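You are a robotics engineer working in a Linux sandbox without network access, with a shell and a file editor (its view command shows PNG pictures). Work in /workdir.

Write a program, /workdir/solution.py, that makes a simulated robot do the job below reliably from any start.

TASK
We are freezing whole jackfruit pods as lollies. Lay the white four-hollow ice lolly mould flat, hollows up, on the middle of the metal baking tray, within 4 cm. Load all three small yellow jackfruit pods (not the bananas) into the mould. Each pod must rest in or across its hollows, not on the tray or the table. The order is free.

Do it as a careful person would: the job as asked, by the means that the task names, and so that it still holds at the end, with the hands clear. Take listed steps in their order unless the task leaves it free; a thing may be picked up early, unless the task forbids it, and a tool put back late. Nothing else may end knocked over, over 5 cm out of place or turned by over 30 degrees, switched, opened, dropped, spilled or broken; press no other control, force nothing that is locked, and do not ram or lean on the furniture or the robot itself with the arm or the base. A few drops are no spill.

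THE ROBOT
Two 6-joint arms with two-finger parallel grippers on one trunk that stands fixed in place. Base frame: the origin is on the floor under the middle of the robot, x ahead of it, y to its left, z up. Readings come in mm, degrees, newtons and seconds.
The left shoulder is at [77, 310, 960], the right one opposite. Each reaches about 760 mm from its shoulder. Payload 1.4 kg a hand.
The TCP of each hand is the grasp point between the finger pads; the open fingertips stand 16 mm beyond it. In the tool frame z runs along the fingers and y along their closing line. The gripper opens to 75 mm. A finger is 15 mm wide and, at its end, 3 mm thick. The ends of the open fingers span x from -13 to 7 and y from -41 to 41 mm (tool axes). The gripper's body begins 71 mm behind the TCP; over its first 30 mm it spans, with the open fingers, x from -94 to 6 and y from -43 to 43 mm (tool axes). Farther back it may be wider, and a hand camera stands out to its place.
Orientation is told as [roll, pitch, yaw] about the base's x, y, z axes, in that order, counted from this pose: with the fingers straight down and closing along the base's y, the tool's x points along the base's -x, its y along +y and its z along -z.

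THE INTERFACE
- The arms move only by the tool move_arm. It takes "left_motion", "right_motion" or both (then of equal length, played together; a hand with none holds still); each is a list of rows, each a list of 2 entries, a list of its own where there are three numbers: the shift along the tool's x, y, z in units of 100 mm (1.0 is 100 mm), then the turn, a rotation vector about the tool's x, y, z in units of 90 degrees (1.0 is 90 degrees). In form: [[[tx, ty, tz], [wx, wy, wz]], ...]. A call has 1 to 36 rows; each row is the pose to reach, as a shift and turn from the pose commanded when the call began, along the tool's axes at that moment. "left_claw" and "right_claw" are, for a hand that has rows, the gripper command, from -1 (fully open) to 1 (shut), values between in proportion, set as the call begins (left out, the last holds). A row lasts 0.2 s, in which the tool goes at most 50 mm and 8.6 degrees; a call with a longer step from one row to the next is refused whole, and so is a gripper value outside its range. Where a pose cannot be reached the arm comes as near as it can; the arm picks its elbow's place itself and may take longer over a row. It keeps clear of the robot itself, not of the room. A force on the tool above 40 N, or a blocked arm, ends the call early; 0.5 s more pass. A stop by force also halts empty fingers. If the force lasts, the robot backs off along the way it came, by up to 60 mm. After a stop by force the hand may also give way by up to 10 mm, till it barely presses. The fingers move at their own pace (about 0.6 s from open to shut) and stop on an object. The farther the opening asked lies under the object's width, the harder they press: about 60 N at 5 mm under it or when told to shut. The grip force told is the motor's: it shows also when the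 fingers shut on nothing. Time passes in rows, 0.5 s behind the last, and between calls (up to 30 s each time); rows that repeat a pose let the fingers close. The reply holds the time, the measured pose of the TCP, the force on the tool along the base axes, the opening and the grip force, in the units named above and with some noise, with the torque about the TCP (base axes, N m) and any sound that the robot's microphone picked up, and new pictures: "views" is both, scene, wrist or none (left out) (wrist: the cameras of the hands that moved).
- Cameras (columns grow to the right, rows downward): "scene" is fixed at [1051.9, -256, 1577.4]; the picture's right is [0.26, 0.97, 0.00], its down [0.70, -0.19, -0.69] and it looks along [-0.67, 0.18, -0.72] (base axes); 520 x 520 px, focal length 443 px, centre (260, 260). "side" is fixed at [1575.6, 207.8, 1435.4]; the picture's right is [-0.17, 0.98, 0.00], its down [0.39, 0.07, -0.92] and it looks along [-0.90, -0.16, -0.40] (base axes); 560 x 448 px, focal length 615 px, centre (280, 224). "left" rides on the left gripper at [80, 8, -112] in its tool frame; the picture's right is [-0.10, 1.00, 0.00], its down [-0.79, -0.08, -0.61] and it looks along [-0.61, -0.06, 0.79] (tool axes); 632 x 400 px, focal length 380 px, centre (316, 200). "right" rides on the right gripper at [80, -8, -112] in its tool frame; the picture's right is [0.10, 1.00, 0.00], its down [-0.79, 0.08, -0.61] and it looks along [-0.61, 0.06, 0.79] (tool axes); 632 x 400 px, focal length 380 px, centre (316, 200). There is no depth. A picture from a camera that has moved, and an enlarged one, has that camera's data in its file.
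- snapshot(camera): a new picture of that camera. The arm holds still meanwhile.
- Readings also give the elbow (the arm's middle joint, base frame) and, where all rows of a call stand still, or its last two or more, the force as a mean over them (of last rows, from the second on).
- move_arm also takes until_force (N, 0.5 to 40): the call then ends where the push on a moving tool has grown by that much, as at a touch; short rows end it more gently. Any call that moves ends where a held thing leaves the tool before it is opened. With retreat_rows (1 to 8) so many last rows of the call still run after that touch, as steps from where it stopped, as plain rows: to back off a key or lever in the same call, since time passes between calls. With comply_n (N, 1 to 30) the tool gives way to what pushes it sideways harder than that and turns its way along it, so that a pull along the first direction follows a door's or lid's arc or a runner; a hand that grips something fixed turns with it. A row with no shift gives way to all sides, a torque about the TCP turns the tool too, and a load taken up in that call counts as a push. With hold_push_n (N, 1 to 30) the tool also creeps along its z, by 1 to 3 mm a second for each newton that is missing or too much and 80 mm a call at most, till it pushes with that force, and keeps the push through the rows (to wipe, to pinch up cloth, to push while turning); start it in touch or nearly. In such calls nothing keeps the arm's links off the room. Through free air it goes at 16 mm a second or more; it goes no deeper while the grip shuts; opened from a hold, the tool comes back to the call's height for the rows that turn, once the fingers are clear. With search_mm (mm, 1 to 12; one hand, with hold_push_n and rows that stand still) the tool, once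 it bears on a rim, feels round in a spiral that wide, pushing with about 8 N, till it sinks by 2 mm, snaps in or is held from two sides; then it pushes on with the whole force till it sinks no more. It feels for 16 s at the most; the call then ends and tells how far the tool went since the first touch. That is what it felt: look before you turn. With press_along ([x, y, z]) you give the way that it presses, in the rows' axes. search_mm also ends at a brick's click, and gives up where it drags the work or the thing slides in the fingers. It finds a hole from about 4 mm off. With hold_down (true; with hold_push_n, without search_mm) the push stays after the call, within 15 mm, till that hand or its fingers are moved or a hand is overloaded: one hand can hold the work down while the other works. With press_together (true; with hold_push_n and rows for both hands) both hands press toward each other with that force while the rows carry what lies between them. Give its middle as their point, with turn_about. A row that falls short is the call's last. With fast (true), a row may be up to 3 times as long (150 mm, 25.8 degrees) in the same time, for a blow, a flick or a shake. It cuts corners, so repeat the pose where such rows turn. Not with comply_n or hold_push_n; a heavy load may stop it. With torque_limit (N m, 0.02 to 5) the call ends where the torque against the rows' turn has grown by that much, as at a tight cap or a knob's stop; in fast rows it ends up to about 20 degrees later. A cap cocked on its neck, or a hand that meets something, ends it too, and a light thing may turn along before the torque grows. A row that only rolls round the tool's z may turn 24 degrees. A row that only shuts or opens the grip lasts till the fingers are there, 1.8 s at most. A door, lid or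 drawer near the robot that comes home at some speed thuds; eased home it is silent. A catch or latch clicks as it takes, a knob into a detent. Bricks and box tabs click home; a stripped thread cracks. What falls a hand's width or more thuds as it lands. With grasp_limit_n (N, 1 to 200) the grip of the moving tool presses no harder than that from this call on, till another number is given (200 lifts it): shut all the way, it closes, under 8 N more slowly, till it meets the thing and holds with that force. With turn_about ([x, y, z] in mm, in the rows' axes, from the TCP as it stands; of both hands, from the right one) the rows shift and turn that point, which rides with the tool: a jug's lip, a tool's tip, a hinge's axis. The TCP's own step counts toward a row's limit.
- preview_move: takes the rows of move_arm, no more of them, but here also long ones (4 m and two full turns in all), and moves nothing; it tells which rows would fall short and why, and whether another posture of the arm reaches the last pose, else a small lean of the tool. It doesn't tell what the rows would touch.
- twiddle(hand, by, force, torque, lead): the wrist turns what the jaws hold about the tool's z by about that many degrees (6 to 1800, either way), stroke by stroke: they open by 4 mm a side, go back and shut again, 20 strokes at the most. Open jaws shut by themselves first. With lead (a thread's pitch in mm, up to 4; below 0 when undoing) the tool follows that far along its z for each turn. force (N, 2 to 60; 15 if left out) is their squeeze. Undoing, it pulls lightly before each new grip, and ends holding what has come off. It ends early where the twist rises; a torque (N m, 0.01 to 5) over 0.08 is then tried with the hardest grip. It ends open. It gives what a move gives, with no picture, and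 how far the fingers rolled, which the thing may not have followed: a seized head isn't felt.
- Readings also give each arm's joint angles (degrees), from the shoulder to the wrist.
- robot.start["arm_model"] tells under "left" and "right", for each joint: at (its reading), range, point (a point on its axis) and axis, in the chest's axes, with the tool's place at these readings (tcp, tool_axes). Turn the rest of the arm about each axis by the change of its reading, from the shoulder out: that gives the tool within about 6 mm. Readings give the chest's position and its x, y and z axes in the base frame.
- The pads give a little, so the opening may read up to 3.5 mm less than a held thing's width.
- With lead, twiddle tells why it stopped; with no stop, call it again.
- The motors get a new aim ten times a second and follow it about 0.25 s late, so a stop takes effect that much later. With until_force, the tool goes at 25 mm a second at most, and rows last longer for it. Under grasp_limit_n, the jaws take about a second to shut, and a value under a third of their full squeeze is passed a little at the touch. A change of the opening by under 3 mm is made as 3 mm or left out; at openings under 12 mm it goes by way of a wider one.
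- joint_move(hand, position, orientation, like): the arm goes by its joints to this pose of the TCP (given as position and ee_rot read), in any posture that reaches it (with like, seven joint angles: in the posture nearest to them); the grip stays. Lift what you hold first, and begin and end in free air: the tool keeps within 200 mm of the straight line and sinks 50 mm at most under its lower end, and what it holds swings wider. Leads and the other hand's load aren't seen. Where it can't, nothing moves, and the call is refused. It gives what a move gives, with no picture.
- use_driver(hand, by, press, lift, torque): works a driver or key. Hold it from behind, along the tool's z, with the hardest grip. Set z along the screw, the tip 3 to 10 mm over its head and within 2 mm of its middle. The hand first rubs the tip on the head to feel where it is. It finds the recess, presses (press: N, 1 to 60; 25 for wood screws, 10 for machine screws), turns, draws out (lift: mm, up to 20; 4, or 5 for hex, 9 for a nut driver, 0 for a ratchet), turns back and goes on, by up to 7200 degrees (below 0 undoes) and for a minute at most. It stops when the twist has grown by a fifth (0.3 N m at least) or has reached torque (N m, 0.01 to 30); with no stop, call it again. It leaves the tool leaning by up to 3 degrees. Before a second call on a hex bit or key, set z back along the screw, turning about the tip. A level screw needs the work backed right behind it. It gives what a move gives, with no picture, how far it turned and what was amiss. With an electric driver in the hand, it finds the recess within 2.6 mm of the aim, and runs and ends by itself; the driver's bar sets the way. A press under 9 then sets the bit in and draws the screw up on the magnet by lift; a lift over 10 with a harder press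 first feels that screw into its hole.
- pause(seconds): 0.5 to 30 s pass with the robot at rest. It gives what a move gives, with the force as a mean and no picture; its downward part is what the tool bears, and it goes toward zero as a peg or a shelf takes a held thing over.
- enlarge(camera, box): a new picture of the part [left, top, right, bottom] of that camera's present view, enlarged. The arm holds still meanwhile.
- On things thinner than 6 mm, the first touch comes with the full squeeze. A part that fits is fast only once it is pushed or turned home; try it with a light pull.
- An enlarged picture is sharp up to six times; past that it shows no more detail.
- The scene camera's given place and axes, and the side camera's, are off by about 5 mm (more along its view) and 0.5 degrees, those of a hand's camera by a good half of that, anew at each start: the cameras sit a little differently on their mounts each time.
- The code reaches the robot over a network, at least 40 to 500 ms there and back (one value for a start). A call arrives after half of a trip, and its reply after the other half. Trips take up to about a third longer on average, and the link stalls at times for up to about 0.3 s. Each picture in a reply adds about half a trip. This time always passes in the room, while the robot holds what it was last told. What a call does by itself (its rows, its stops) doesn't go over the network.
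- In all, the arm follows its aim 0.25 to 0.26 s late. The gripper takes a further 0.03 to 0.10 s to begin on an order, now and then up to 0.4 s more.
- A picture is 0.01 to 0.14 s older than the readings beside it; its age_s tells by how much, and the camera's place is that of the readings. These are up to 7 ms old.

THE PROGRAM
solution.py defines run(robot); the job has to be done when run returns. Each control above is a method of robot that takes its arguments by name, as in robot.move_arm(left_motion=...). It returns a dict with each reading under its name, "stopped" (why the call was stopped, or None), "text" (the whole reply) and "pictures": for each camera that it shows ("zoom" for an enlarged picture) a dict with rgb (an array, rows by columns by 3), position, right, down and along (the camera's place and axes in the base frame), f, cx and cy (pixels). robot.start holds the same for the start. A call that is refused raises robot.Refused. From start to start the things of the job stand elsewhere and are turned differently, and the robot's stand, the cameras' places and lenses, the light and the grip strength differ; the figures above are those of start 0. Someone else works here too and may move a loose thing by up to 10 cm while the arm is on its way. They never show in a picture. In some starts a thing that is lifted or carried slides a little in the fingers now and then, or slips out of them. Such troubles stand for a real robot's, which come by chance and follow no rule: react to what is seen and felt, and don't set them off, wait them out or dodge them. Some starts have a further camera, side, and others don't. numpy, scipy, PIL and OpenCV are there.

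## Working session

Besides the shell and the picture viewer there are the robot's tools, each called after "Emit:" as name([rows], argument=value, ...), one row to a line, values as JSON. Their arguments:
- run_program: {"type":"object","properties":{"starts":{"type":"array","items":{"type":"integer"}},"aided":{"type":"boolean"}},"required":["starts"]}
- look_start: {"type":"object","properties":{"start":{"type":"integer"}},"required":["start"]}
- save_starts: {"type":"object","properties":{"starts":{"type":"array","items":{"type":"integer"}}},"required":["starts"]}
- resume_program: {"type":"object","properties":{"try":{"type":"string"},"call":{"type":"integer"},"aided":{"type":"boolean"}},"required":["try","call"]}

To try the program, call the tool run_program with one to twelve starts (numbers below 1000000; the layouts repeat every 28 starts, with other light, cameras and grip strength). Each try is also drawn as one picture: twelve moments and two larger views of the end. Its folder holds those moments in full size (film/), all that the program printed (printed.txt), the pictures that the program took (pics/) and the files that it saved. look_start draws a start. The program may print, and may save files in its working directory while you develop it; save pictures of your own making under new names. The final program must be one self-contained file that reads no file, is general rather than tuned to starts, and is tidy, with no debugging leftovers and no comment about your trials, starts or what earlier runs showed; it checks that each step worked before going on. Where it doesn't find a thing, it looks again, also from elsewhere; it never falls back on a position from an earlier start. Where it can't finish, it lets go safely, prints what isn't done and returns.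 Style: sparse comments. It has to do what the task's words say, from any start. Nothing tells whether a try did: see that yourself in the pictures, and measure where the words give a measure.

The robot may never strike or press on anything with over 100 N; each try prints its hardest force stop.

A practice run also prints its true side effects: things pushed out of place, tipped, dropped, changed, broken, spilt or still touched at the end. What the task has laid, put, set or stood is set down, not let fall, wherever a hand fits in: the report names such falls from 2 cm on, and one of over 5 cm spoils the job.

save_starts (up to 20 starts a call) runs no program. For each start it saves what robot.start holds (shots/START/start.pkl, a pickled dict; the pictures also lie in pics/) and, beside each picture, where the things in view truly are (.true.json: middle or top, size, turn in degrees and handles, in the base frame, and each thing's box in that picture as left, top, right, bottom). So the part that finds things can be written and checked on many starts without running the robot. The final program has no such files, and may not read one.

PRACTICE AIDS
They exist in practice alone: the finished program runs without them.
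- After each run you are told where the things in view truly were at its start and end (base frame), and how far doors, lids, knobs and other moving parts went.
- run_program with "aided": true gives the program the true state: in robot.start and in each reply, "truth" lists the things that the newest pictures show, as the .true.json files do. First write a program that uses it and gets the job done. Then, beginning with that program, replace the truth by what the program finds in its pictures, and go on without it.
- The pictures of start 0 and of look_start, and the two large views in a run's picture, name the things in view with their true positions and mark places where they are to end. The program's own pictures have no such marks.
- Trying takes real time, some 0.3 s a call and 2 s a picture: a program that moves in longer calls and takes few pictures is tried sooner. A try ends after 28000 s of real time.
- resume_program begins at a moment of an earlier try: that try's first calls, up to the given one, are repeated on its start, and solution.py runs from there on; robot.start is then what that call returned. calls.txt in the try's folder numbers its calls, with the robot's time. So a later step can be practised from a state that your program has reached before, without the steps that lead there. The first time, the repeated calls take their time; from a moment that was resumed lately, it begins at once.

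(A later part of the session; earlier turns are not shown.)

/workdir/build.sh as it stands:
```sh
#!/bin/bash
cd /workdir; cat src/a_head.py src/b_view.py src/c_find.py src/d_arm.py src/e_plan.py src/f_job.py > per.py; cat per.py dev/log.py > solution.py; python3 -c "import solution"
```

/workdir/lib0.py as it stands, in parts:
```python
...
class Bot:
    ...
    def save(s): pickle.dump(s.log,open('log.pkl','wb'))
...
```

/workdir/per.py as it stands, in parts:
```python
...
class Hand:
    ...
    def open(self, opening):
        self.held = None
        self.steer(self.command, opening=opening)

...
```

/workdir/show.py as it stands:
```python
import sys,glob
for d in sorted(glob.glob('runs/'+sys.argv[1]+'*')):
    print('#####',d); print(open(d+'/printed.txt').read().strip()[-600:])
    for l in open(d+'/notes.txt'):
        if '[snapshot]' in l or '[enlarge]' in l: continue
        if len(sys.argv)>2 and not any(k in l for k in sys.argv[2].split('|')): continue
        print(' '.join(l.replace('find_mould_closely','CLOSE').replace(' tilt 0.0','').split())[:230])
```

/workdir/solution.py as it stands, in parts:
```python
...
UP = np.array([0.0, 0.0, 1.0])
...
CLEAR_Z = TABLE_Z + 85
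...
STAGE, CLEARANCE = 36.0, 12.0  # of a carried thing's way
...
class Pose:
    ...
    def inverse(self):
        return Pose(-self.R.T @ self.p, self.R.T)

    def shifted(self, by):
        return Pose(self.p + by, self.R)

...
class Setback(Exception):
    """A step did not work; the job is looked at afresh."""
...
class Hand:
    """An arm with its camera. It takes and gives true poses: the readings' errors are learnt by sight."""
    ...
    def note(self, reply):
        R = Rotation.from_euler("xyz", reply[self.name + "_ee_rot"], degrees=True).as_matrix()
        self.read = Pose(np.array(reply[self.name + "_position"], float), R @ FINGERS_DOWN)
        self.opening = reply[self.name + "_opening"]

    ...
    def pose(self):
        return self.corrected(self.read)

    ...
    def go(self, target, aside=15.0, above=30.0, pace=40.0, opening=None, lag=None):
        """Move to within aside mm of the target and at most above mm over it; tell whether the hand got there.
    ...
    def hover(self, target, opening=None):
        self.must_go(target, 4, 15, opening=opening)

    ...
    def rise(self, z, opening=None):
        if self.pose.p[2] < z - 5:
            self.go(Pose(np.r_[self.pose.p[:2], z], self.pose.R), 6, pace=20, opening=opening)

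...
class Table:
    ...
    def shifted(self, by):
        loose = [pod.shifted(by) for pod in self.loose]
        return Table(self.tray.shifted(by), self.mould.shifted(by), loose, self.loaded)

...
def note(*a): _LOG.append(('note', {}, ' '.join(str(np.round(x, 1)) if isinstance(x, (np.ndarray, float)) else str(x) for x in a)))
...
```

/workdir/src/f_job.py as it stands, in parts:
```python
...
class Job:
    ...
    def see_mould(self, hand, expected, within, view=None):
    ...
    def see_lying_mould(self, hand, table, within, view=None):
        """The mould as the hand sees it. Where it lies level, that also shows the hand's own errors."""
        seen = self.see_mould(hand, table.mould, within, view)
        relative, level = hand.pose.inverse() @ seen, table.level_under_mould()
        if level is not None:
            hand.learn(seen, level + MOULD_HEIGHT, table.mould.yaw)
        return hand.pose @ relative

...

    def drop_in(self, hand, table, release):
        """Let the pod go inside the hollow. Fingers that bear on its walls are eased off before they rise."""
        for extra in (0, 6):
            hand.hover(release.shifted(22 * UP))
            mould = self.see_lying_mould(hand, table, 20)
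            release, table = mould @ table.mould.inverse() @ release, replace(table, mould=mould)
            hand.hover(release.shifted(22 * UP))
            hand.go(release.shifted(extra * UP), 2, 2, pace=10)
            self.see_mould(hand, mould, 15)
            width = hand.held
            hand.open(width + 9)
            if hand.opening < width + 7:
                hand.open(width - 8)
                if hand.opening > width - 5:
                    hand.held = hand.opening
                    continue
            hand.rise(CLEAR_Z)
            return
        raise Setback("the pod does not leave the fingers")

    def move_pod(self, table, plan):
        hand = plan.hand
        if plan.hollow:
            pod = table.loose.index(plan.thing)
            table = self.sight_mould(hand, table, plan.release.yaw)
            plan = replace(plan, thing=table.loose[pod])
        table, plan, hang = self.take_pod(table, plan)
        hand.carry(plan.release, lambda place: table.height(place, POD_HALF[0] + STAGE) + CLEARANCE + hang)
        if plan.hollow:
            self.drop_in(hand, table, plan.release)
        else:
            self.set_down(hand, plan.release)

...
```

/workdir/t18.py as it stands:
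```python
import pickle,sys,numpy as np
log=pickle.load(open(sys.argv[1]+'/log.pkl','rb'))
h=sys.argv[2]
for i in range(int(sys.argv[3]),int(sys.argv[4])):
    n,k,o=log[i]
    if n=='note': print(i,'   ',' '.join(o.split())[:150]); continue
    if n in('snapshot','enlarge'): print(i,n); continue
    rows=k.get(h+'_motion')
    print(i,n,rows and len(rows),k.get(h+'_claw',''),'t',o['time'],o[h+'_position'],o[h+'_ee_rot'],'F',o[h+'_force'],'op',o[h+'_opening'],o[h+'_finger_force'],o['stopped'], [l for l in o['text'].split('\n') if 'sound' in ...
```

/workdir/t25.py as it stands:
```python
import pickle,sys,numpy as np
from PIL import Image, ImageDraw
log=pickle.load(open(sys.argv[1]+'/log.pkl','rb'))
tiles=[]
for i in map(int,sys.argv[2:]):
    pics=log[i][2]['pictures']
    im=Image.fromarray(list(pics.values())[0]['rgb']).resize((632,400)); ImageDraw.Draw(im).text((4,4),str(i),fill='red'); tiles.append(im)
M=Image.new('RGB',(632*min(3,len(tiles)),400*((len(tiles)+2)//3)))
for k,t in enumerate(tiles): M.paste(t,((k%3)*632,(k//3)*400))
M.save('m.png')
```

View /workdir/runs/011_start6/film.png

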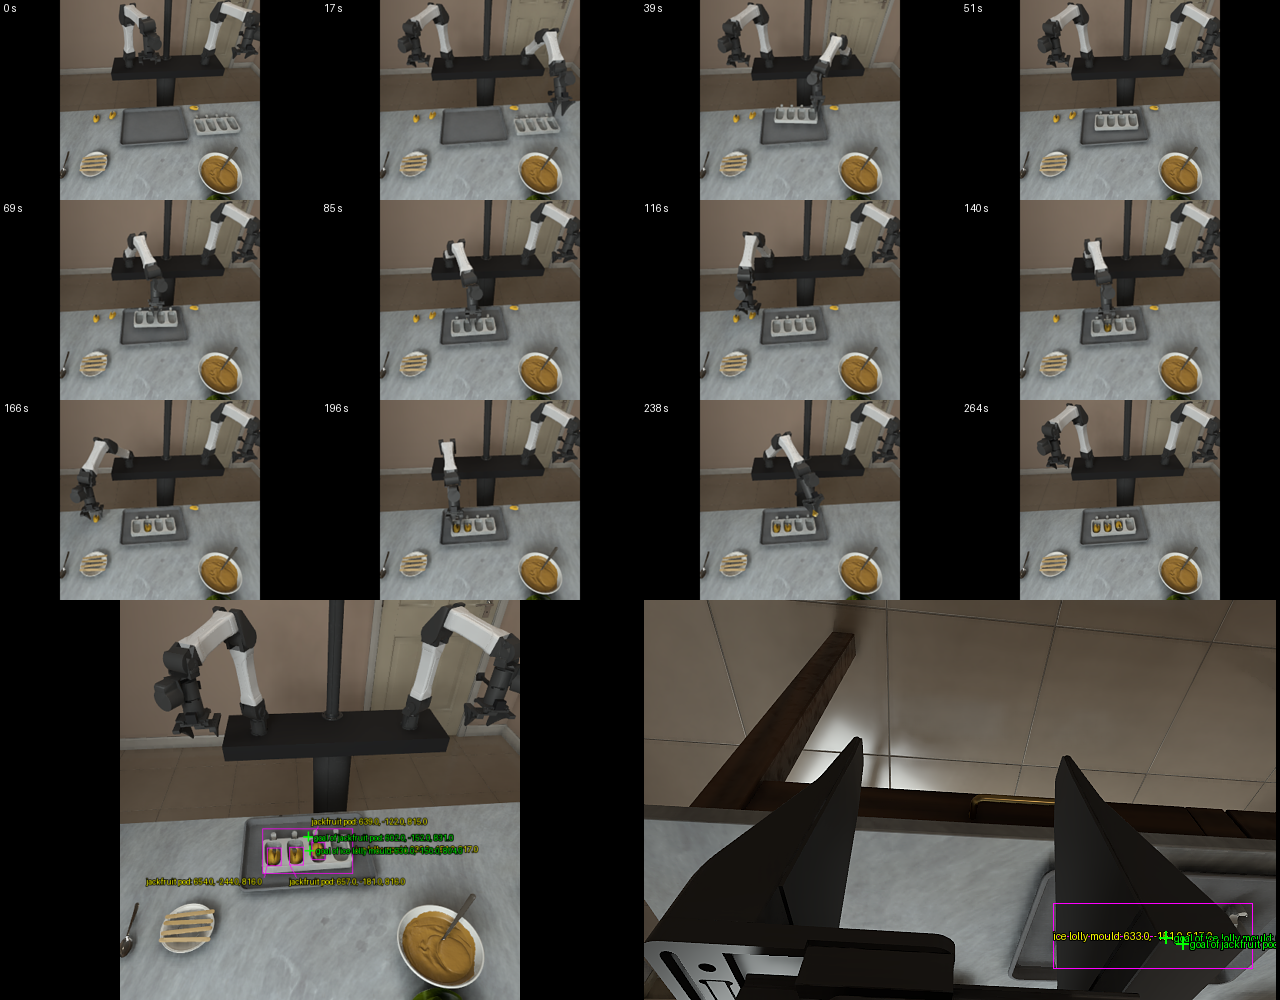

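```bash
cd /workdir && python3 t18.py runs/011_start1 right 336 354 | cut -c1-170; for r in "211 222" "296 307" "380 394"; do python3 t18.py runs/011_start6 right $r | grep -v "snapshot\|learn" | cut -c1-150; echo; done
```

```text
336     go right [537.7 -30.9 859.6] yaw -0.1 tilt 24.0 miss [-2.6 0.7 3.5] open 33.3 lag -3.9
337     go right [537.7 -30.9 865.8] yaw -0.1 tilt 24.0 miss [-2.6 0.7 -2.7] open 33.3 lag -3.9
338 snapshot
339     find_mould_closely [550.6 58.4 827.8] yaw 0.2 tilt 0.1 agree 0.80 seen 0.54 0.5s
340     learn right [ 2.7 -1.3 0.2 0.9]
341     go right [539.5 -32.9 864.8] yaw 0.1 tilt 24.2 miss [-4.4 2.7 -0.3] open 33.3 lag -3.9
342 move_arm 2  t 182.5 [539.3, -28.1, 855.2] [1.4, -27.5, -0.8] F [0.1, -0.4, 1.6] op 33.3 6.8 None []
343 move_arm 1  t 183.3 [539.2, -29.5, 853.0] [1.1, -27.4, -0.6] F [0.9, 1.1, 1.7] op 33.3 6.3 None []
344 move_arm 1  t 184.1 [538.9, -29.7, 852.4] [1.1, -27.5, -0.4] F [-10.3, -5.6, 0.9] op 33.3 7.0 None []
345 move_arm 1  t 184.9 [539.1, -29.9, 852.3] [1.1, -27.5, -0.5] F [-3.5, -1.2, 3.6] op 33.3 6.8 None []
346 move_arm 1  t 185.7 [539.2, -30.1, 852.1] [1.0, -27.3, -0.4] F [-3.5, 0.2, 4.7] op 33.3 6.8 None []
347     go right [539.5 -32.9 842.8] yaw 0.1 tilt 24.2 miss [0.2 2.2 4.5] open 33.3 lag -22.6
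348 snapshot
349     find_mould_closely [552.5 56.1 828.3] yaw -0.3 tilt 0.1 agree 0.79 seen 0.48 0.5s
350 move_arm 2 -0.18399999999999994 t 187.3 [539.9, -32.7, 852.4] [0.2, -27.5, -0.3] F [-1.5, 0.7, 5.6] op 44.4 0.1 None []
351     open right 44.4 44.4
352 move_arm 4  t 188.7 [538.8, -33.3, 891.0] [-0.1, -27.2, -0.1] F [-1.8, -0.7, -2.0] op 44.4 0.1 None []
353     go right [540.4 -33.3 885. ] yaw 0.1 tilt 24.5 miss [-1.1 -0.6 1.3] open 44.4 lag 4.8
211     find_mould_closely [ 651.9 -149.5 830.3] yaw -0.2 tilt 0.0 agree 0.62 seen 0.79 1.9s
213     go right [ 637.3 -179.9 865.3] yaw -0.2 tilt 36.0 miss [-3.7 -0.1 -0.9] open 35.0 lag -4.6
214 move_arm 2  t 130.7 [637.9, -179.5, 849.2] [1.4, -35.4, -2.4] F [0.0, 0.4, 1.2] op 35.0 6.3 None []
215 move_arm 1  t 131.7 [637.3, -181.5, 840.8] [1.2, -35.1, -2.8] F [-10.5, -2.2, 0.1] op 35.0 6.1 None []
216     go right [ 637.3 -179.9 843.3] yaw -0.2 tilt 36.0 miss [-0.4 -1.5 0.4] open 35.0 lag -7.5
218     find_mould_closely [ 651.4 -149.9 829.8] yaw -0.2 tilt 0.2 agree 0.63 seen 0.70 1.8s
219 move_arm 2 -0.17333333333333334 t 139.6 [637.0, -180.1, 839.6] [1.3, -34.9, -2.8] F [-7.3, -2.3, 0.5] op 37.0 0.0 None []
220     open right 44.0 37.0
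221 move_arm 2 0.28 t 141.4 [637.9, -180.3, 840.0] [1.3, -35.1, -3.0] F [-7.5, -1.1, 0.3] op 27.5 0.0 None []

296     find_mould_closely [ 652.6 -149.7 829.4] yaw 0.1 tilt 0.1 agree 0.62 seen 0.60 1.7s
298     go right [ 639.1 -240.9 865.2] yaw 0.0 tilt 32.9 miss [1.2 0.3 2. ] open 34.2 lag -4.3
299 move_arm 2  t 187.6 [641.7, -241.2, 848.2] [1.1, -32.5, -2.5] F [0.2, -0.9, 1.0] op 34.2 5.6 None []
300 move_arm 1  t 188.5 [638.6, -241.5, 840.0] [1.1, -31.7, -2.3] F [2.3, 0.4, 1.8] op 34.2 5.6 None []
301     go right [ 639.1 -240.9 843.2] yaw 0.0 tilt 32.9 miss [-0.8 -0.5 0.5] open 34.2 lag -7.4
303     find_mould_closely [ 652.6 -149.7 830.1] yaw -0.0 tilt 0.1 agree 0.61 seen 0.44 1.7s
304 move_arm 2 -0.15200000000000014 t 196.2 [638.6, -242.4, 839.3] [1.3, -31.7, -2.5] F [-4.4, -0.5, 0.7] op 38.0 0.0 None []
305     open right 43.2 38.0
306 move_arm 2 0.30133333333333323 t 197.8 [638.6, -242.0, 836.2] [1.3, -31.7, -2.4] F [-10.9, -1.7, -0.4] op 26.2 0.0 None []

380     go right [ 636.6 -120. 865. ] yaw -0.1 tilt 39.0 miss [-0.3 3.5 1.4] open 32.5 lag -4.6
382     find_mould_closely [ 651.9 -151.9 831.3] yaw -0.5 tilt 0.2 agree 0.66 seen 0.70 1.7s
384 move_arm 1  t 244.3 [638.0, -121.6, 862.0] [1.6, -38.2, -3.0] F [6.3, 2.8, 1.0] op 32.5 3.6 None []
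385     go right [ 637.1 -121.4 865.4] yaw -0.4 tilt 38.9 miss [ 0.5 -0.1 -0.6] open 32.5 lag -3.9
386 move_arm 2  t 245.4 [639.3, -120.6, 851.4] [1.9, -38.7, -3.3] F [-3.4, -0.9, 0.7] op 32.5 3.7 None []
387 move_arm 1  t 246.3 [636.3, -120.8, 839.2] [1.6, -38.0, -3.3] F [-6.7, -2.8, 1.4] op 32.5 3.7 None []
388     go right [ 637.1 -121.4 843.4] yaw -0.4 tilt 38.9 miss [-1.2 0.7 -1.4] open 32.5 lag -7.2
390     find_mould_closely [ 651.1 -150.7 829.6] yaw -0.6 tilt 0.3 agree 0.69 seen 0.71 1.7s
391 move_arm 2 -0.10666666666666669 t 254.0 [637.1, -120.6, 839.0] [1.7, -38.2, -3.2] F [2.7, 1.2, 2.0] op 37.0 0.0 None []
392     open right 41.5 37.0
393 move_arm 2 0.3466666666666667 t 255.7 [636.7, -121.0, 837.6] [1.6, -37.9, -3.1] F [-4.5, -1.7, -0.4] op 25.0 0.0 None []
```

```bash
cd /workdir && python3 t25.py runs/011_start1 314 338 348; cp m.png m1.png; python3 t25.py runs/011_start6 355 381 389; python3 - <<'EOF'
from PIL import Image
a,b=Image.open('/workdir/m1.png'),Image.open('/workdir/m.png'); M=Image.new('RGB',(a.width,800)); M.paste(a,(0,0)); M.paste(b,(0,400)); M.save('/workdir/m.png')
EOF
python3 t18.py runs/011_start1 right 316 337 | grep move_arm | cut -c1-120
```

```text
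316 move_arm 2 1.0 t 172.2 [452.3, -279.3, 817.8] [-1.5, -8.4, 7.5] F [-0.2, 1.0, 1.2] op 35.4 2.4 None []
318 move_arm 1  t 173.0 [447.0, -279.7, 821.3] [-1.4, -6.9, 7.5] F [-2.5, 0.7, -3.5] op 35.4 2.9 None []
319 move_arm 1  t 173.8 [454.9, -279.5, 833.3] [-1.5, -8.5, 7.5] F [0.4, 0.5, -2.3] op 35.4 2.7 None []
321 move_arm 1  t 175.3 [466.1, -248.1, 840.9] [-1.3, -11.1, 6.8] F [5.5, 1.5, 0.9] op 33.3 5.7 None []
323 move_arm 1  t 176.1 [475.1, -217.4, 835.0] [-1.1, -13.4, 6.0] F [-5.0, -1.7, 0.8] op 33.6 7.3 None []
325 move_arm 1  t 176.9 [486.5, -186.5, 831.7] [-0.7, -15.4, 4.8] F [-9.0, -3.2, 0.9] op 33.6 7.2 None []
327 move_arm 1  t 177.7 [499.0, -154.7, 854.7] [-0.3, -18.3, 3.7] F [-3.4, -1.9, 0.1] op 33.6 7.2 None []
329 move_arm 1  t 178.4 [505.6, -124.8, 862.3] [-0.3, -20.4, 2.6] F [-6.7, -2.8, -0.6] op 33.3 7.2 None []
331 move_arm 1  t 179.2 [516.0, -92.2, 867.6] [0.4, -22.8, 1.3] F [-8.5, -4.5, -1.1] op 33.3 7.2 None []
333 move_arm 1  t 180.1 [526.8, -62.5, 862.7] [0.6, -25.0, 0.3] F [-5.7, -3.2, -0.8] op 33.3 6.2 None []
335 move_arm 1  t 180.9 [534.6, -29.6, 869.3] [1.1, -27.1, -0.7] F [-9.7, -6.4, -1.8] op 33.3 6.3 None []
```

View /workdir/m.png

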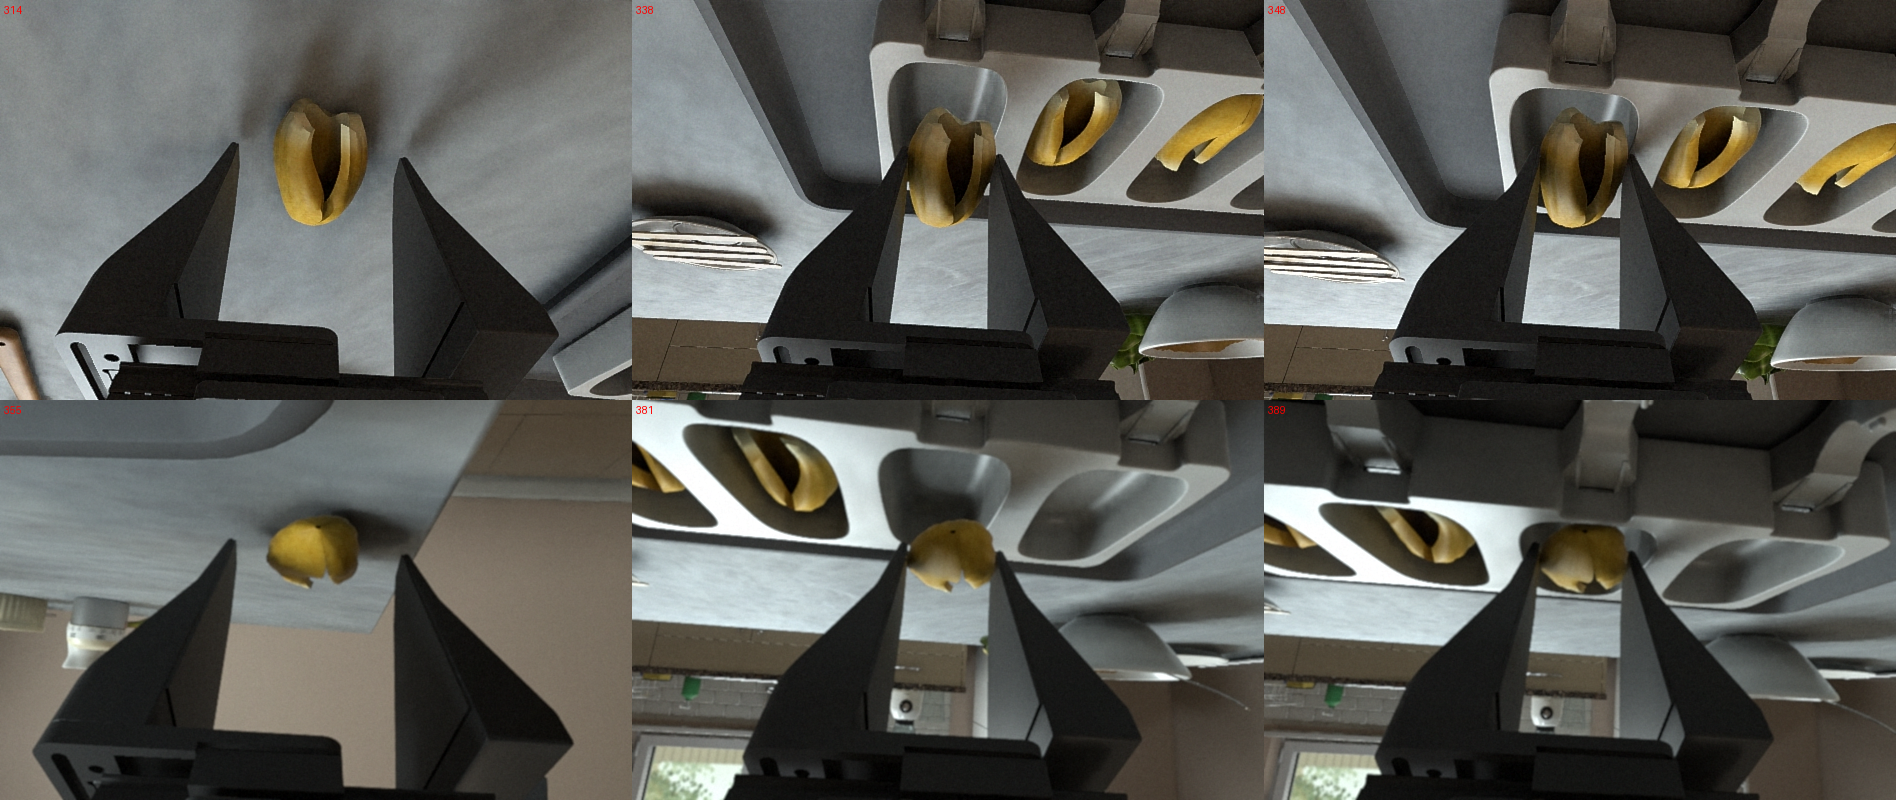

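```bash
cd /workdir && python3 - <<'EOF'
s=open('src/f_job.py').read()
a=s.index('    def drop_in'); b=s.index('    def move_pod')
s=s[:a]+'''    def lower_into(self, hand, mould, place, deeper):
        """Lower the hand to a place in the mould's frame, aiming anew if a finger comes down on a wall."""
        for _ in range(3):
            hand.hover((mould @ place).shifted(20 * UP))
            hand.go((mould @ place).shifted(-deeper * UP), 1.8, 2, pace=10)
            mould = self.see_mould(hand, mould, 15)
            if hand.pose.p[2] < mould(place.p)[2] + max(2.5, 2.5 - deeper):
                break
        return mould

    def drop_in(self, hand, table, release):
        """Let the pod go as deep in the hollow as the fingers fit. If they bear on its walls, ease them off."""
        hand.hover(release.shifted(20 * UP))
        place, mould = table.mould.inverse() @ release, self.see_lying_mould(hand, table, 20)
        for deeper in (np.clip(2 * (35.5 - hand.held), 0, 5), -2, -6):
            mould = self.lower_into(hand, mould, place, deeper)
            width = hand.held
            hand.open(width + 9)
            if hand.opening < width + 7:
                hand.open(width - 8)
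                if hand.opening > width - 5:
                    hand.held = hand.opening
                    continue
            hand.rise(CLEAR_Z)
            return
        raise Setback("the pod does not leave the fingers")

'''+s[b:]
open('src/f_job.py','w').write(s)
EOF
cat > dev/faults.py <<'EOF'


# ---- development only: let held things drop during a carry
import random as _random
_carry, _must = Hand.carry, Hand.must_go
_F = dict(rng=None, left={'pod': 4, 'mould': 1}, count=None)
def _carry2(self, target, height):
    if _F['rng'] is None: _F['rng'] = _random.Random(int(self.robot.start['pictures']['scene']['rgb'].sum()) + SALT)
    kind = 'pod' if self.held > 25 else 'mould'
    stages = int(np.linalg.norm((target.p - self.pose.p)[:2]) / STAGE) + 1
    _F['count'] = None
    if _F['left'][kind] and stages > 2 and _F['rng'].random() < CHANCE[kind]:
        _F['left'][kind] -= 1
        _F['count'] = _F['rng'].randint(max(2, stages - 5), stages) if kind == 'pod' else _F['rng'].randint(2, stages)
        note('FAULT armed', kind, _F['count'], 'of', stages)
    try: _carry(self, target, height)
    finally: _F['count'] = None
def _must2(self, *a, **k):
    if _F['count'] is not None:
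        _F['count'] -= 1
        if _F['count'] < 0:
            _F['count'] = None
            still = [[[0, 0, 0], [0, 0, 0]]] * 2
            note('FAULT at', self.pose.p)
            for claw in (1 - 2 * min(self.held + 14, 75) / 75, 1):
                self.robot.move_arm(**{self.name + '_motion': still, self.name + '_claw': claw})
    return _must(self, *a, **k)
Hand.carry, Hand.must_go = _carry2, _must2
EOF
./build.sh && (cat dev/faults.py; echo "SALT=0; CHANCE={'pod':0.6,'mould':0.7}") >> solution.py && python3 -c "import solution"
```

```text
(no output)
```

Emit:
run_program(starts=[3,8,12,19,24,27], aided=true)

```text
start 3: the program ran to its end; ended at 521 s after 362 calls; force stops 0; side effects: none; picture: runs/012_start3/film.png
truly, at the start (base frame, mm): ice lolly mould middle [501.0, 400.0, 813.0], turned -90.0 degrees; tray top [480.0, 50.0, 804.0], turned -90.0 degrees; jackfruit pod middle [389.0, -187.0, 810.0], turned 0.0 degrees; jackfruit pod middle [368.0, 311.0, 810.0], turned -90.0 degrees; jackfruit pod middle [409.0, -280.0, 811.0], turned 0.0 degrees; baking tray middle [480.0, 50.0, 809.0], turned -90.0 degrees; linen drawer middle [557.0, -145.0, 698.0], slid to 0.0 (shut 0.0, open 340.0)
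truly, at the end (base frame, mm): ice lolly mould middle [477.0, 65.0, 817.0], turned -94.0 degrees; tray top [478.0, 61.0, 804.0], turned -91.0 degrees; jackfruit pod middle [498.0, 34.0, 816.0], turned 1.0 degrees; jackfruit pod middle [477.0, 123.0, 840.0], turned -161.0 degrees; jackfruit pod middle [483.0, -33.0, 815.0], turned -174.0 degrees
truly, parts that move: linen drawer slides from 0 (shut) to 340 (open) mm: 0 at the start, 0 to 0 on the way, 0 at the end; cutlery drawer slides from 0 (shut) to 340 (open) mm: 0 at the start, 0 to 0 on the way, 0 at the end; dial turns from 0 (shut) to 355 (open) degrees: 0 at the start, 0 to 0 on the way, 0 at the end
Starting afresh: the mould is not where it was
Starting afresh: the left hand lost what it held
Starting afresh: the left hand lost what it held
Starting afresh: the right hand lost what it held
Starting afresh: the fingers do not get down beside the pod
Starting afresh: the fingers do not get down beside the pod
Starting afresh: the fingers do not get down beside the pod
Starting afresh: the fingers do not get down beside the pod
Starting afresh: the pod is not between the fingers
Starting afresh: the left hand lost what it held
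Starting afresh: the left hand lost what it held
Starting afresh: the right hand lost what it held
Starting afresh: the pod is not where it was
Done: the mould is on the tray with all three pods in it.

start 8: the program ran to its end; ended at 294 s after 207 calls; force stops 0; side effects: none; picture: runs/012_start8/film.png
truly, at the start (base frame, mm): ice lolly mould middle [551.0, 250.0, 813.0], turned -90.0 degrees; tray top [530.0, -100.0, 804.0], turned -90.0 degrees; jackfruit pod middle [439.0, -337.0, 810.0], turned 0.0 degrees; jackfruit pod middle [418.0, 161.0, 810.0], turned -90.0 degrees; jackfruit pod middle [459.0, -430.0, 811.0], turned 0.0 degrees; baking tray middle [530.0, -100.0, 809.0], turned -90.0 degrees; linen drawer middle [607.0, -295.0, 698.0], slid to 0.0 (shut 0.0, open 340.0); lolly stick middle [714.0, -385.0, 821.0], turned -87.0 degrees
truly, at the end (base frame, mm): ice lolly mould middle [534.0, -102.0, 817.0], turned -90.0 degrees; tray top [530.0, -100.0, 804.0], turned -90.0 degrees; jackfruit pod middle [555.0, -131.0, 816.0], turned 6.0 degrees; jackfruit pod middle [541.0, -74.0, 815.0], turned -175.0 degrees; jackfruit pod middle [553.0, -195.0, 816.0], turned -11.0 degrees
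truly, parts that move: linen drawer slides from 0 (shut) to 340 (open) mm: 0 at the start, 0 to 0 on the way, 0 at the end; cutlery drawer slides from 0 (shut) to 340 (open) mm: 0 at the start, 0 to 0 on the way, 0 at the end; dial turns from 0 (shut) to 355 (open) degrees: 0 at the start, 0 to 0 on the way, 0 at the end
Starting afresh: the mould is not in the hand's view
While letting go: the left hand lost what it held
Starting afresh: the right arm stopped: stopped in row 3 (right hand): the held thing left the tool; the commanded pose is now the measured one
Done: the mould is on the tray with all three pods in it.

start 12: the program ran to its end; ended at 346 s after 227 calls; force stops 0; side effects: jackfruit pod was let fall 2 cm into its place; picture: runs/012_start12/film.png
truly, at the start (base frame, mm): ice lolly mould middle [551.0, 350.0, 813.0], turned -90.0 degrees; tray top [530.0, 0.0, 804.0], turned -90.0 degrees; jackfruit pod middle [439.0, -237.0, 810.0], turned 0.0 degrees; jackfruit pod middle [418.0, 261.0, 810.0], turned -90.0 degrees; jackfruit pod middle [459.0, -330.0, 811.0], turned 0.0 degrees; baking tray middle [530.0, 0.0, 809.0], turned -90.0 degrees
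truly, at the end (base frame, mm): ice lolly mould middle [532.0, 0.0, 817.0], turned -90.0 degrees; tray top [530.0, 0.0, 804.0], turned -90.0 degrees; jackfruit pod middle [554.0, -30.0, 816.0], turned 4.0 degrees; jackfruit pod middle [543.0, 88.0, 815.0], turned -169.0 degrees; jackfruit pod middle [551.0, -86.0, 815.0], turned 12.0 degrees
truly, parts that move: cutlery drawer slides from 0 (shut) to 340 (open) mm: 0 at the start, 0 to 0 on the way, 0 at the end; dial turns from 0 (shut) to 355 (open) degrees: 0 at the start, 0 to 0 on the way, 0 at the end; linen drawer slides from 0 (shut) to 340 (open) mm: 0 at the start, 0 to 0 on the way, 0 at the end
Starting afresh: the mould is not where it was
Starting afresh: the mould is not where it was
Starting afresh: the mould is not where it was
Starting afresh: the mould is not where it was
Starting afresh: the mould is not where it was
Starting afresh: the right hand lost what it held
Starting afresh: the right hand lost what it held
Starting afresh: the right hand did not get to its place
While letting go: the right hand did not get to its place
While letting go: the right hand did not get to its place
While letting go: the right hand did not get to its place
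Done: the mould is on the tray with all three pods in it.

start 19: the program ran to its end; ended at 516 s after 328 calls; force stops 0; side effects: none; picture: runs/012_start19/film.png
truly, at the start (base frame, mm): ice lolly mould middle [651.0, 350.0, 813.0], turned -90.0 degrees; tray top [630.0, 0.0, 804.0], turned -90.0 degrees; jackfruit pod middle [539.0, -237.0, 810.0], turned 0.0 degrees; jackfruit pod middle [518.0, 261.0, 810.0], turned -90.0 degrees; jackfruit pod middle [559.0, -330.0, 811.0], turned 0.0 degrees; baking tray middle [630.0, 0.0, 809.0], turned -90.0 degrees
truly, at the end (base frame, mm): ice lolly mould middle [632.0, -5.0, 817.0], turned -89.0 degrees; tray top [627.0, -9.0, 804.0], turned -91.0 degrees; jackfruit pod middle [633.0, -99.0, 835.0], turned -76.0 degrees; jackfruit pod middle [643.0, 83.0, 815.0], turned -160.0 degrees; jackfruit pod middle [651.0, -36.0, 816.0], turned -2.0 degrees
truly, parts that move: cutlery drawer slides from 0 (shut) to 340 (open) mm: 0 at the start, 0 to 0 on the way, 0 at the end; dial turns from 0 (shut) to 355 (open) degrees: 0 at the start, 0 to 0 on the way, 0 at the end; linen drawer slides from 0 (shut) to 340 (open) mm: 0 at the start, 0 to 0 on the way, 0 at the end
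Starting afresh: the left hand lost what it held
Starting afresh: the pod is not where it was
Starting afresh: the right hand lost what it held
Starting afresh: the right hand lost what it held
Starting afresh: the right hand lost what it held
Starting afresh: the right hand lost what it held
Starting afresh: the right hand lost what it held
Done: the mould is on the tray with all three pods in it.

start 24: the program ran to its end; ended at 1561 s after 692 calls; force stops 0; side effects: mould on the floor; pod on the floor; pod on the floor; pod on the floor; mould was dropped, not set down; picture: runs/012_start24/film.png
truly, at the start (base frame, mm): ice lolly mould middle [551.0, 400.0, 813.0], turned -90.0 degrees; tray top [530.0, 50.0, 804.0], turned -90.0 degrees; jackfruit pod middle [439.0, -187.0, 810.0], turned 0.0 degrees; jackfruit pod middle [418.0, 311.0, 810.0], turned -90.0 degrees; jackfruit pod middle [459.0, -280.0, 811.0], turned 0.0 degrees; baking tray middle [530.0, 50.0, 809.0], turned -90.0 degrees; linen drawer middle [607.0, -145.0, 698.0], slid to 0.0 (shut 0.0, open 340.0)
truly, at the end (base frame, mm): ice lolly mould middle [499.0, -117.0, 13.0], turned 96.0 degrees; tray top [531.0, 50.0, 804.0], turned -90.0 degrees
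truly, parts that move: linen drawer slides from 0 (shut) to 340 (open) mm: 0 at the start, 0 to 0 on the way, 0 at the end; cutlery drawer slides from 0 (shut) to 340 (open) mm: 0 at the start, 0 to 0 on the way, 0 at the end; dial turns from 0 (shut) to 355 (open) degrees: 0 at the start, 0 to 0 on the way, 0 at the end
Starting afresh: the left hand lost what it held
Starting afresh: the right hand lost what it held
Starting afresh: the tray or the mould is not to be seen
Starting afresh: the tray or the mould is not to be seen
Starting afresh: the tray or the mould is not to be seen
Starting afresh: the tray or the mould is not to be seen
Starting afresh: the tray or the mould is not to be seen
Starting afresh: the tray or the mould is not to be seen
Starting afresh: the tray or the mould is not to be seen
Starting afresh: the tray or the mould is not to be seen
Starting afresh: the tray or the mould is not to be seen
Starting afresh: the tray or the mould is not to be seen
Starting afresh: the tray or the mould is not to be seen
Starting afresh: the tray or the mould is not to be seen
Starting afresh: the tray or the mould is not to be seen
Starting afresh: the tray or the mould is not to be seen
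Starting afresh: the tray or the mould is not to be seen
Not done: only 2 of 3 pods are in the mould

start 27: the program ran to its end; ended at 203 s after 163 calls; force stops 0; side effects: jackfruit pod was let fall 2 cm into its place; picture: runs/012_start27/film.png
truly, at the start (base frame, mm): ice lolly mould middle [551.0, 350.0, 813.0], turned -90.0 degrees; tray top [530.0, 0.0, 804.0], turned -90.0 degrees; jackfruit pod middle [439.0, -237.0, 810.0], turned 0.0 degrees; jackfruit pod middle [418.0, 261.0, 810.0], turned -90.0 degrees; jackfruit pod middle [459.0, -330.0, 811.0], turned 0.0 degrees; baking tray middle [530.0, 0.0, 809.0], turned -90.0 degrees
truly, at the end (base frame, mm): ice lolly mould middle [533.0, 2.0, 817.0], turned -90.0 degrees; tray top [530.0, 0.0, 804.0], turned -90.0 degrees; jackfruit pod middle [554.0, -27.0, 816.0], turned 8.0 degrees; jackfruit pod middle [533.0, 61.0, 840.0], turned -159.0 degrees; jackfruit pod middle [553.0, -90.0, 816.0], turned -11.0 degrees
truly, parts that move: cutlery drawer slides from 0 (shut) to 340 (open) mm: 0 at the start, 0 to 0 on the way, 0 at the end; dial turns from 0 (shut) to 355 (open) degrees: 0 at the start, 0 to 0 on the way, 0 at the end; linen drawer slides from 0 (shut) to 340 (open) mm: 0 at the start, 0 to 0 on the way, 0 at the end
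Starting afresh: the left hand lost what it held
Starting afresh: the left hand lost what it held
Done: the mould is on the tray with all three pods in it.
```

```bash
cd /workdir && python3 show.py 012_start24 'survey|touch|grip|open r|open l|RAISED|SHORT|next_step|FAULT' | grep -v "^Starting" | cut -c1-170 | head -32
```

```text
##### runs/012_start24
sh: the tray or the mould is not to be seen
Not done: only 2 of 3 pods are in the mould
14 survey ===== off 355.8 loose 3 loaded [] rel [ 20.7 353.6]
15 next_step MOULD left cost 22 grasp [534.8 402.9 827.3] yaw 0.3 tilt 21.0 o48 release [520.6 49.3 831.3] yaw 0.0 tilt 21.0 False
34 grip left 18.0
41 FAULT armed mould 8 of 10
57 FAULT at [535.7 152.3 859. ]
61 go RAISED Setback('the left hand lost what it held')
62 lay_mould RAISED Setback('the left hand lost what it held')
76 survey ===== off 104.3 loose 3 loaded [] rel [-2. 99.3]
77 next_step MOULD left cost 22 grasp [512.2 148.8 831.3] yaw 0.6 tilt 21.0 o48 release [520.7 49.6 831.3] yaw 0.0 tilt 21.0 False
94 grip left 18.0
121 open left 32.0 32.2
136 survey ===== off 24.7 loose 3 loaded [] rel [ 6.6 -2.5]
137 next_step POD left cost 99 grasp [399.3 313.8 820.5] yaw 77.0 o62 release [530.2 85.8 843.7] yaw 0.6 tilt 18.0 True
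157 touch_down left 815.5 force [1.8, 0.0, 7.4]
169 grip left 31.9
200 open left 40.9 35.4
202 open left 23.9 23.5
217 survey ===== off 24.8 loose 2 loaded [[5.0, 31.0, -10.0]] rel [6.3 1.8]
218 next_step POD right cost 115 grasp [ 423.3 -187.6 821.6] yaw -10.8 tilt 15.0 o62 release [527.2 24.4 843.5] yaw 0.4 tilt 33.0 True
238 touch_down right 814.6 force [0.2, 1.7, 6.1]
250 grip right 35.7
279 open right 44.7 38.3
281 open right 27.7 26.4
297 survey ===== off 24.7 loose 1 loaded [[5.0, 31.0, -9.0], [11.0, -31.0, -22.0]] rel [6.6 1.4]
298 next_step POD right cost 127 grasp [ 447. -280. 820.8] yaw 12.3 tilt 3.0 o62 release [531. -36.8 843.8] yaw 0.5 tilt 21.0 True
318 touch_down right 812.9 force [1.0, 0.5, 4.0]
330 grip right 34.2
331 FAULT armed pod 6 of 8
344 FAULT at [ 505.5 -120.1 850.7]
```

View /workdir/runs/012_start24/film.png

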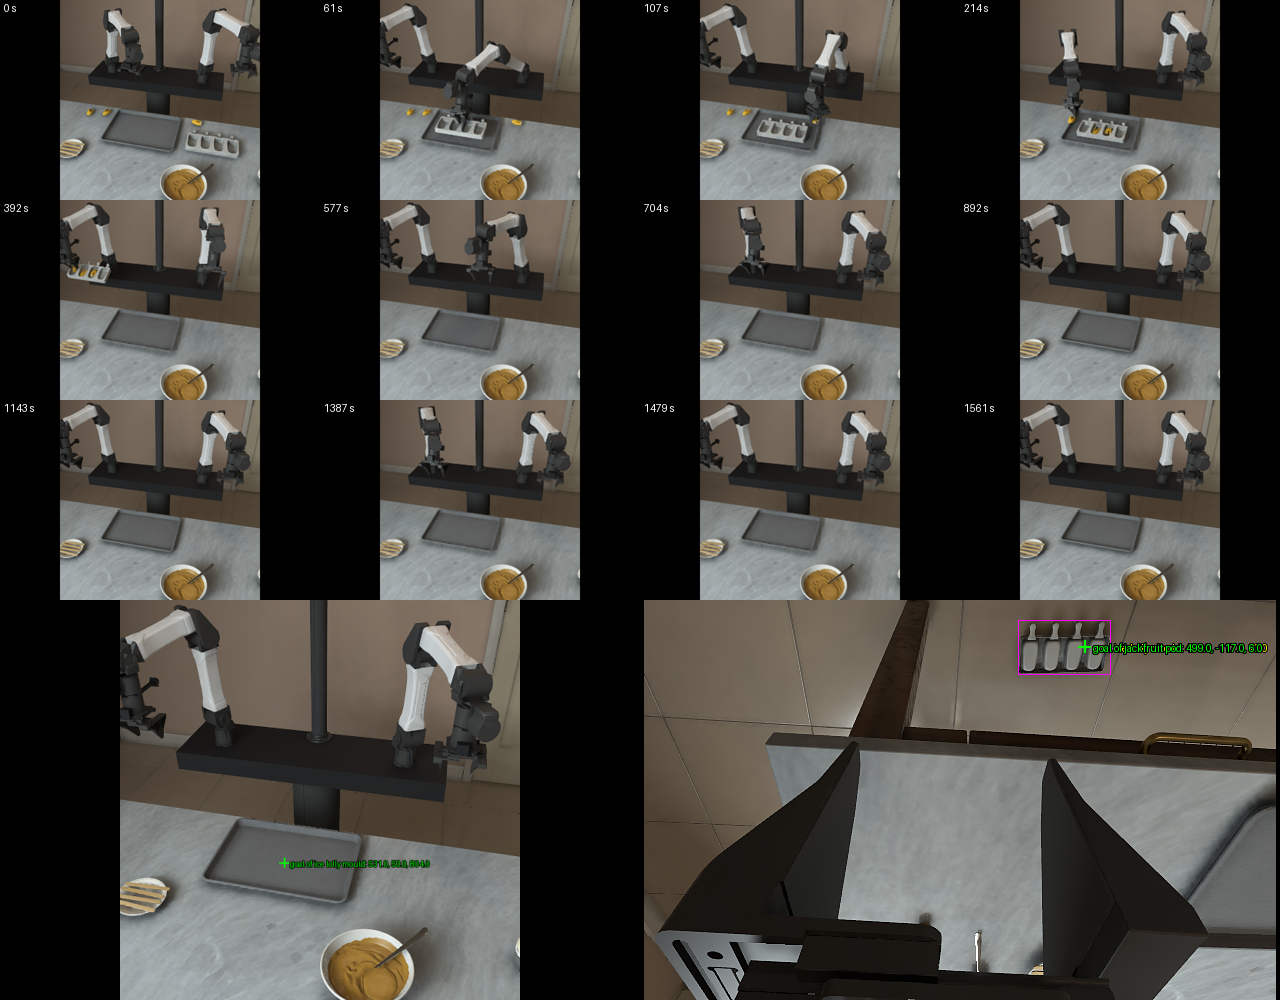

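```bash
cd /workdir && python3 show.py 012_start24 'survey|touch|grip|open r|open l|RAISED|SHORT|next_step|FAULT' | grep -v "^Starting" | cut -c1-170 | sed -n 33,44p; i=$(grep "open right" runs/012_start24/notes.txt | sed -n 3p | cut -d' ' -f1); python3 t18.py runs/012_start24 right $((i-12)) $((i+10)) | cut -c1-150; python3 show.py 012_start12 'survey|touch|grip|open r|open l|RAISED|SHORT|next_step|FAULT|CLOSE|closely' | grep -v "^Starting\|^While" | cut -c1-150 | sed -n 8,30p
```

```text
348 go RAISED Setback('the right hand lost what it held')
349 move_pod RAISED Setback('the right hand lost what it held')
363 survey ===== off 25.4 loose 1 loaded [[4.0, 31.0, -9.0], [11.0, -31.0, -22.0]] rel [ 7.2 -3.6]
364 next_step POD right cost 124 grasp [ 481.8 -135. 820.8] yaw 6.7 tilt 3.0 o62 release [531.1 -36.8 843.8] yaw 0.5 tilt 21.0 True
385 touch_down right 817.2 force [4.3, 1.7, 6.2]
397 grip right 32.8
415 go right [543.9 -27. 837.9] yaw 1.2 tilt 27.3 miss [-2.3 1. 6.9] open 32.8 lag -26.6 SHORT
423 go right [545.2 -29.5 834.7] yaw 0.9 tilt 27.1 miss [-0.9 3.9 10.1] open 32.8 lag -28.3 SHORT
434 open right 41.8 35.1
436 open right 24.8 30.2
446 open right 39.2 37.7
556 survey RAISED Setback('the tray or the mould is not to be seen')
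422 move_arm 1  t 258.0 [543.2, -24.8, 854.7] [0.6, -31.5, 3.9] F [-4.1, -1.5, 7.9] op 32.8 5.2 None []
423     go right [545.2 -29.5 834.7] yaw 0.9 tilt 27.1 miss [-0.9 3.9 10.1] open 32.8 lag -28.3 SHORT
424 snapshot
425     find_mould_closely [555.9 62.1 826.3] yaw 1.0 tilt 0.1 agree 0.73 seen 0.49 0.5s
426 move_arm 2  t 259.9 [539.4, -28.0, 871.3] [-0.3, -30.2, 4.2] F [-4.5, -3.7, -2.7] op 32.8 5.2 None []
427     go right [545.1 -29.4 859.8] yaw 1.0 tilt 27.1 miss [-4.8 0.5 2. ] open 32.8 lag 6.0
428 move_arm 4  t 261.3 [544.1, -25.5, 854.6] [0.4, -31.7, 3.8] F [0.4, 0.2, 1.8] op 32.8 5.1 None []
429 move_arm 1  t 262.3 [544.8, -27.7, 845.0] [-0.2, -31.2, 3.9] F [-10.0, -7.8, 0.1] op 32.8 4.9 None []
430     go right [545.1 -29.4 834.8] yaw 1.0 tilt 27.1 miss [0.8 0.9 0.4] open 32.8 lag -8.4
431 snapshot
432     find_mould_closely [555.3 63.1 827.8] yaw 1.0 tilt 0.2 agree 0.76 seen 0.46 0.5s
433 move_arm 2 -0.1146666666666667 t 268.9 [545.2, -28.5, 844.3] [-0.4, -31.2, 4.0] F [-2.9, -0.7, 1.8] op 35.1 0.1 None []
434     open right 41.8 35.1
435 move_arm 2 0.3386666666666668 t 270.2 [544.9, -28.6, 844.0] [-0.4, -31.1, 4.0] F [-3.9, -2.3, 0.8] op 30.2 4.9 None []
436     open right 24.8 30.2
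437 move_arm 2  t 271.3 [540.1, -29.0, 866.9] [-1.3, -29.7, 4.6] F [11.8, 7.0, -0.2] op 29.9 4.7 None []
438 move_arm 1  t 272.1 [545.1, -26.6, 876.3] [-0.2, -31.6, 4.0] F [7.0, 3.9, 0.7] op 29.9 4.6 None []
439     go right [544.6 -28.3 861.6] yaw 1.0 tilt 27.3 miss [1.6 0.9 4.8] open 29.9 lag 7.3
440 move_arm 4  t 273.6 [543.8, -27.5, 858.8] [-0.2, -31.5, 4.0] F [-7.6, -6.1, -0.3] op 29.9 4.6 None []
441 move_arm 1  t 274.7 [543.0, -27.6, 853.2] [-0.6, -31.0, 4.2] F [-11.8, -6.4, -1.5] op 29.9 4.7 None []
442     go right [544.6 -28.3 843.6] yaw 1.0 tilt 27.3 miss [-0.5 -0.1 -0.1] open 29.9 lag -4.1
443 snapshot
32 survey ===== off 407.7 loose 3 loaded [] rel [ 19.6 405.9]
33 next_step MOULD left cost 58 grasp [547.2 427.5 827.2] yaw 0.2 tilt 27.0 o48 release [534.1 21.6 831.2] yaw -0.0 tilt 27.0 False
37 CLOSE [573.7 353.4 825.6] yaw 0.6 tilt 2.0 agree 0.89 seen 0.86 1.7s
38 lay_mould RAISED Setback('the mould is not where it was')
50 survey ===== off 407.5 loose 3 loaded [] rel [ 19.6 405.7]
51 next_step MOULD left cost 88 grasp [547.2 427.4 827.2] yaw 0.1 tilt 27.0 o48 release [534.1 21.7 831.2] yaw -0.0 tilt 27.0 False
55 CLOSE [573.6 353.3 825.9] yaw 0.6 tilt 2.1 agree 0.89 seen 0.85 1.7s
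56 lay_mould RAISED Setback('the mould is not where it was')
68 survey ===== off 407.6 loose 3 loaded [] rel [ 19.6 405.8]
69 next_step POD left cost 82 grasp [418. 280.9 820.8] yaw 83.1 tilt 3.0 o62 release [558.7 457.9 839.8] yaw 0.2 tilt 21.0 True
73 CLOSE [573.8 353.4 825.7] yaw 0.6 tilt 2.0 agree 0.88 seen 0.86 1.6s
74 move_pod RAISED Setback('the mould is not where it was')
86 survey ===== off 407.6 loose 3 loaded [] rel [ 19.6 405.8]
87 next_step POD left cost 112 grasp [418. 281. 820.8] yaw 84.0 tilt 3.0 o62 release [558.6 457.9 839.8] yaw 0.2 tilt 21.0 True
91 CLOSE [573.7 353.4 825.7] yaw 0.6 tilt 2.1 agree 0.89 seen 0.86 1.6s
92 move_pod RAISED Setback('the mould is not where it was')
104 survey ===== off 347.5 loose 3 loaded [] rel [ 19.8 345.4]
105 next_step MOULD left cost 28 grasp [547.4 367.1 827.2] yaw 0.1 tilt 27.0 o48 release [534.1 21.7 831.2] yaw -0.0 tilt 27.0 False
109 CLOSE [573.1 352. 827.1] yaw 0.6 tilt 2.1 agree 0.86 seen 0.85 0.5s
115 CLOSE [571.1 348.6 827.4] yaw 0.1 tilt 0.3 agree 0.81 seen 0.91 0.0s
122 CLOSE [570.8 348.4 825.3] yaw 0.1 tilt 0.1 agree 0.81 seen 0.73 0.0s
124 grip left 18.5
129 CLOSE [570.9 349.1 858.3] yaw 0.2 tilt 0.1 agree 0.80 seen 0.74 0.6s
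```

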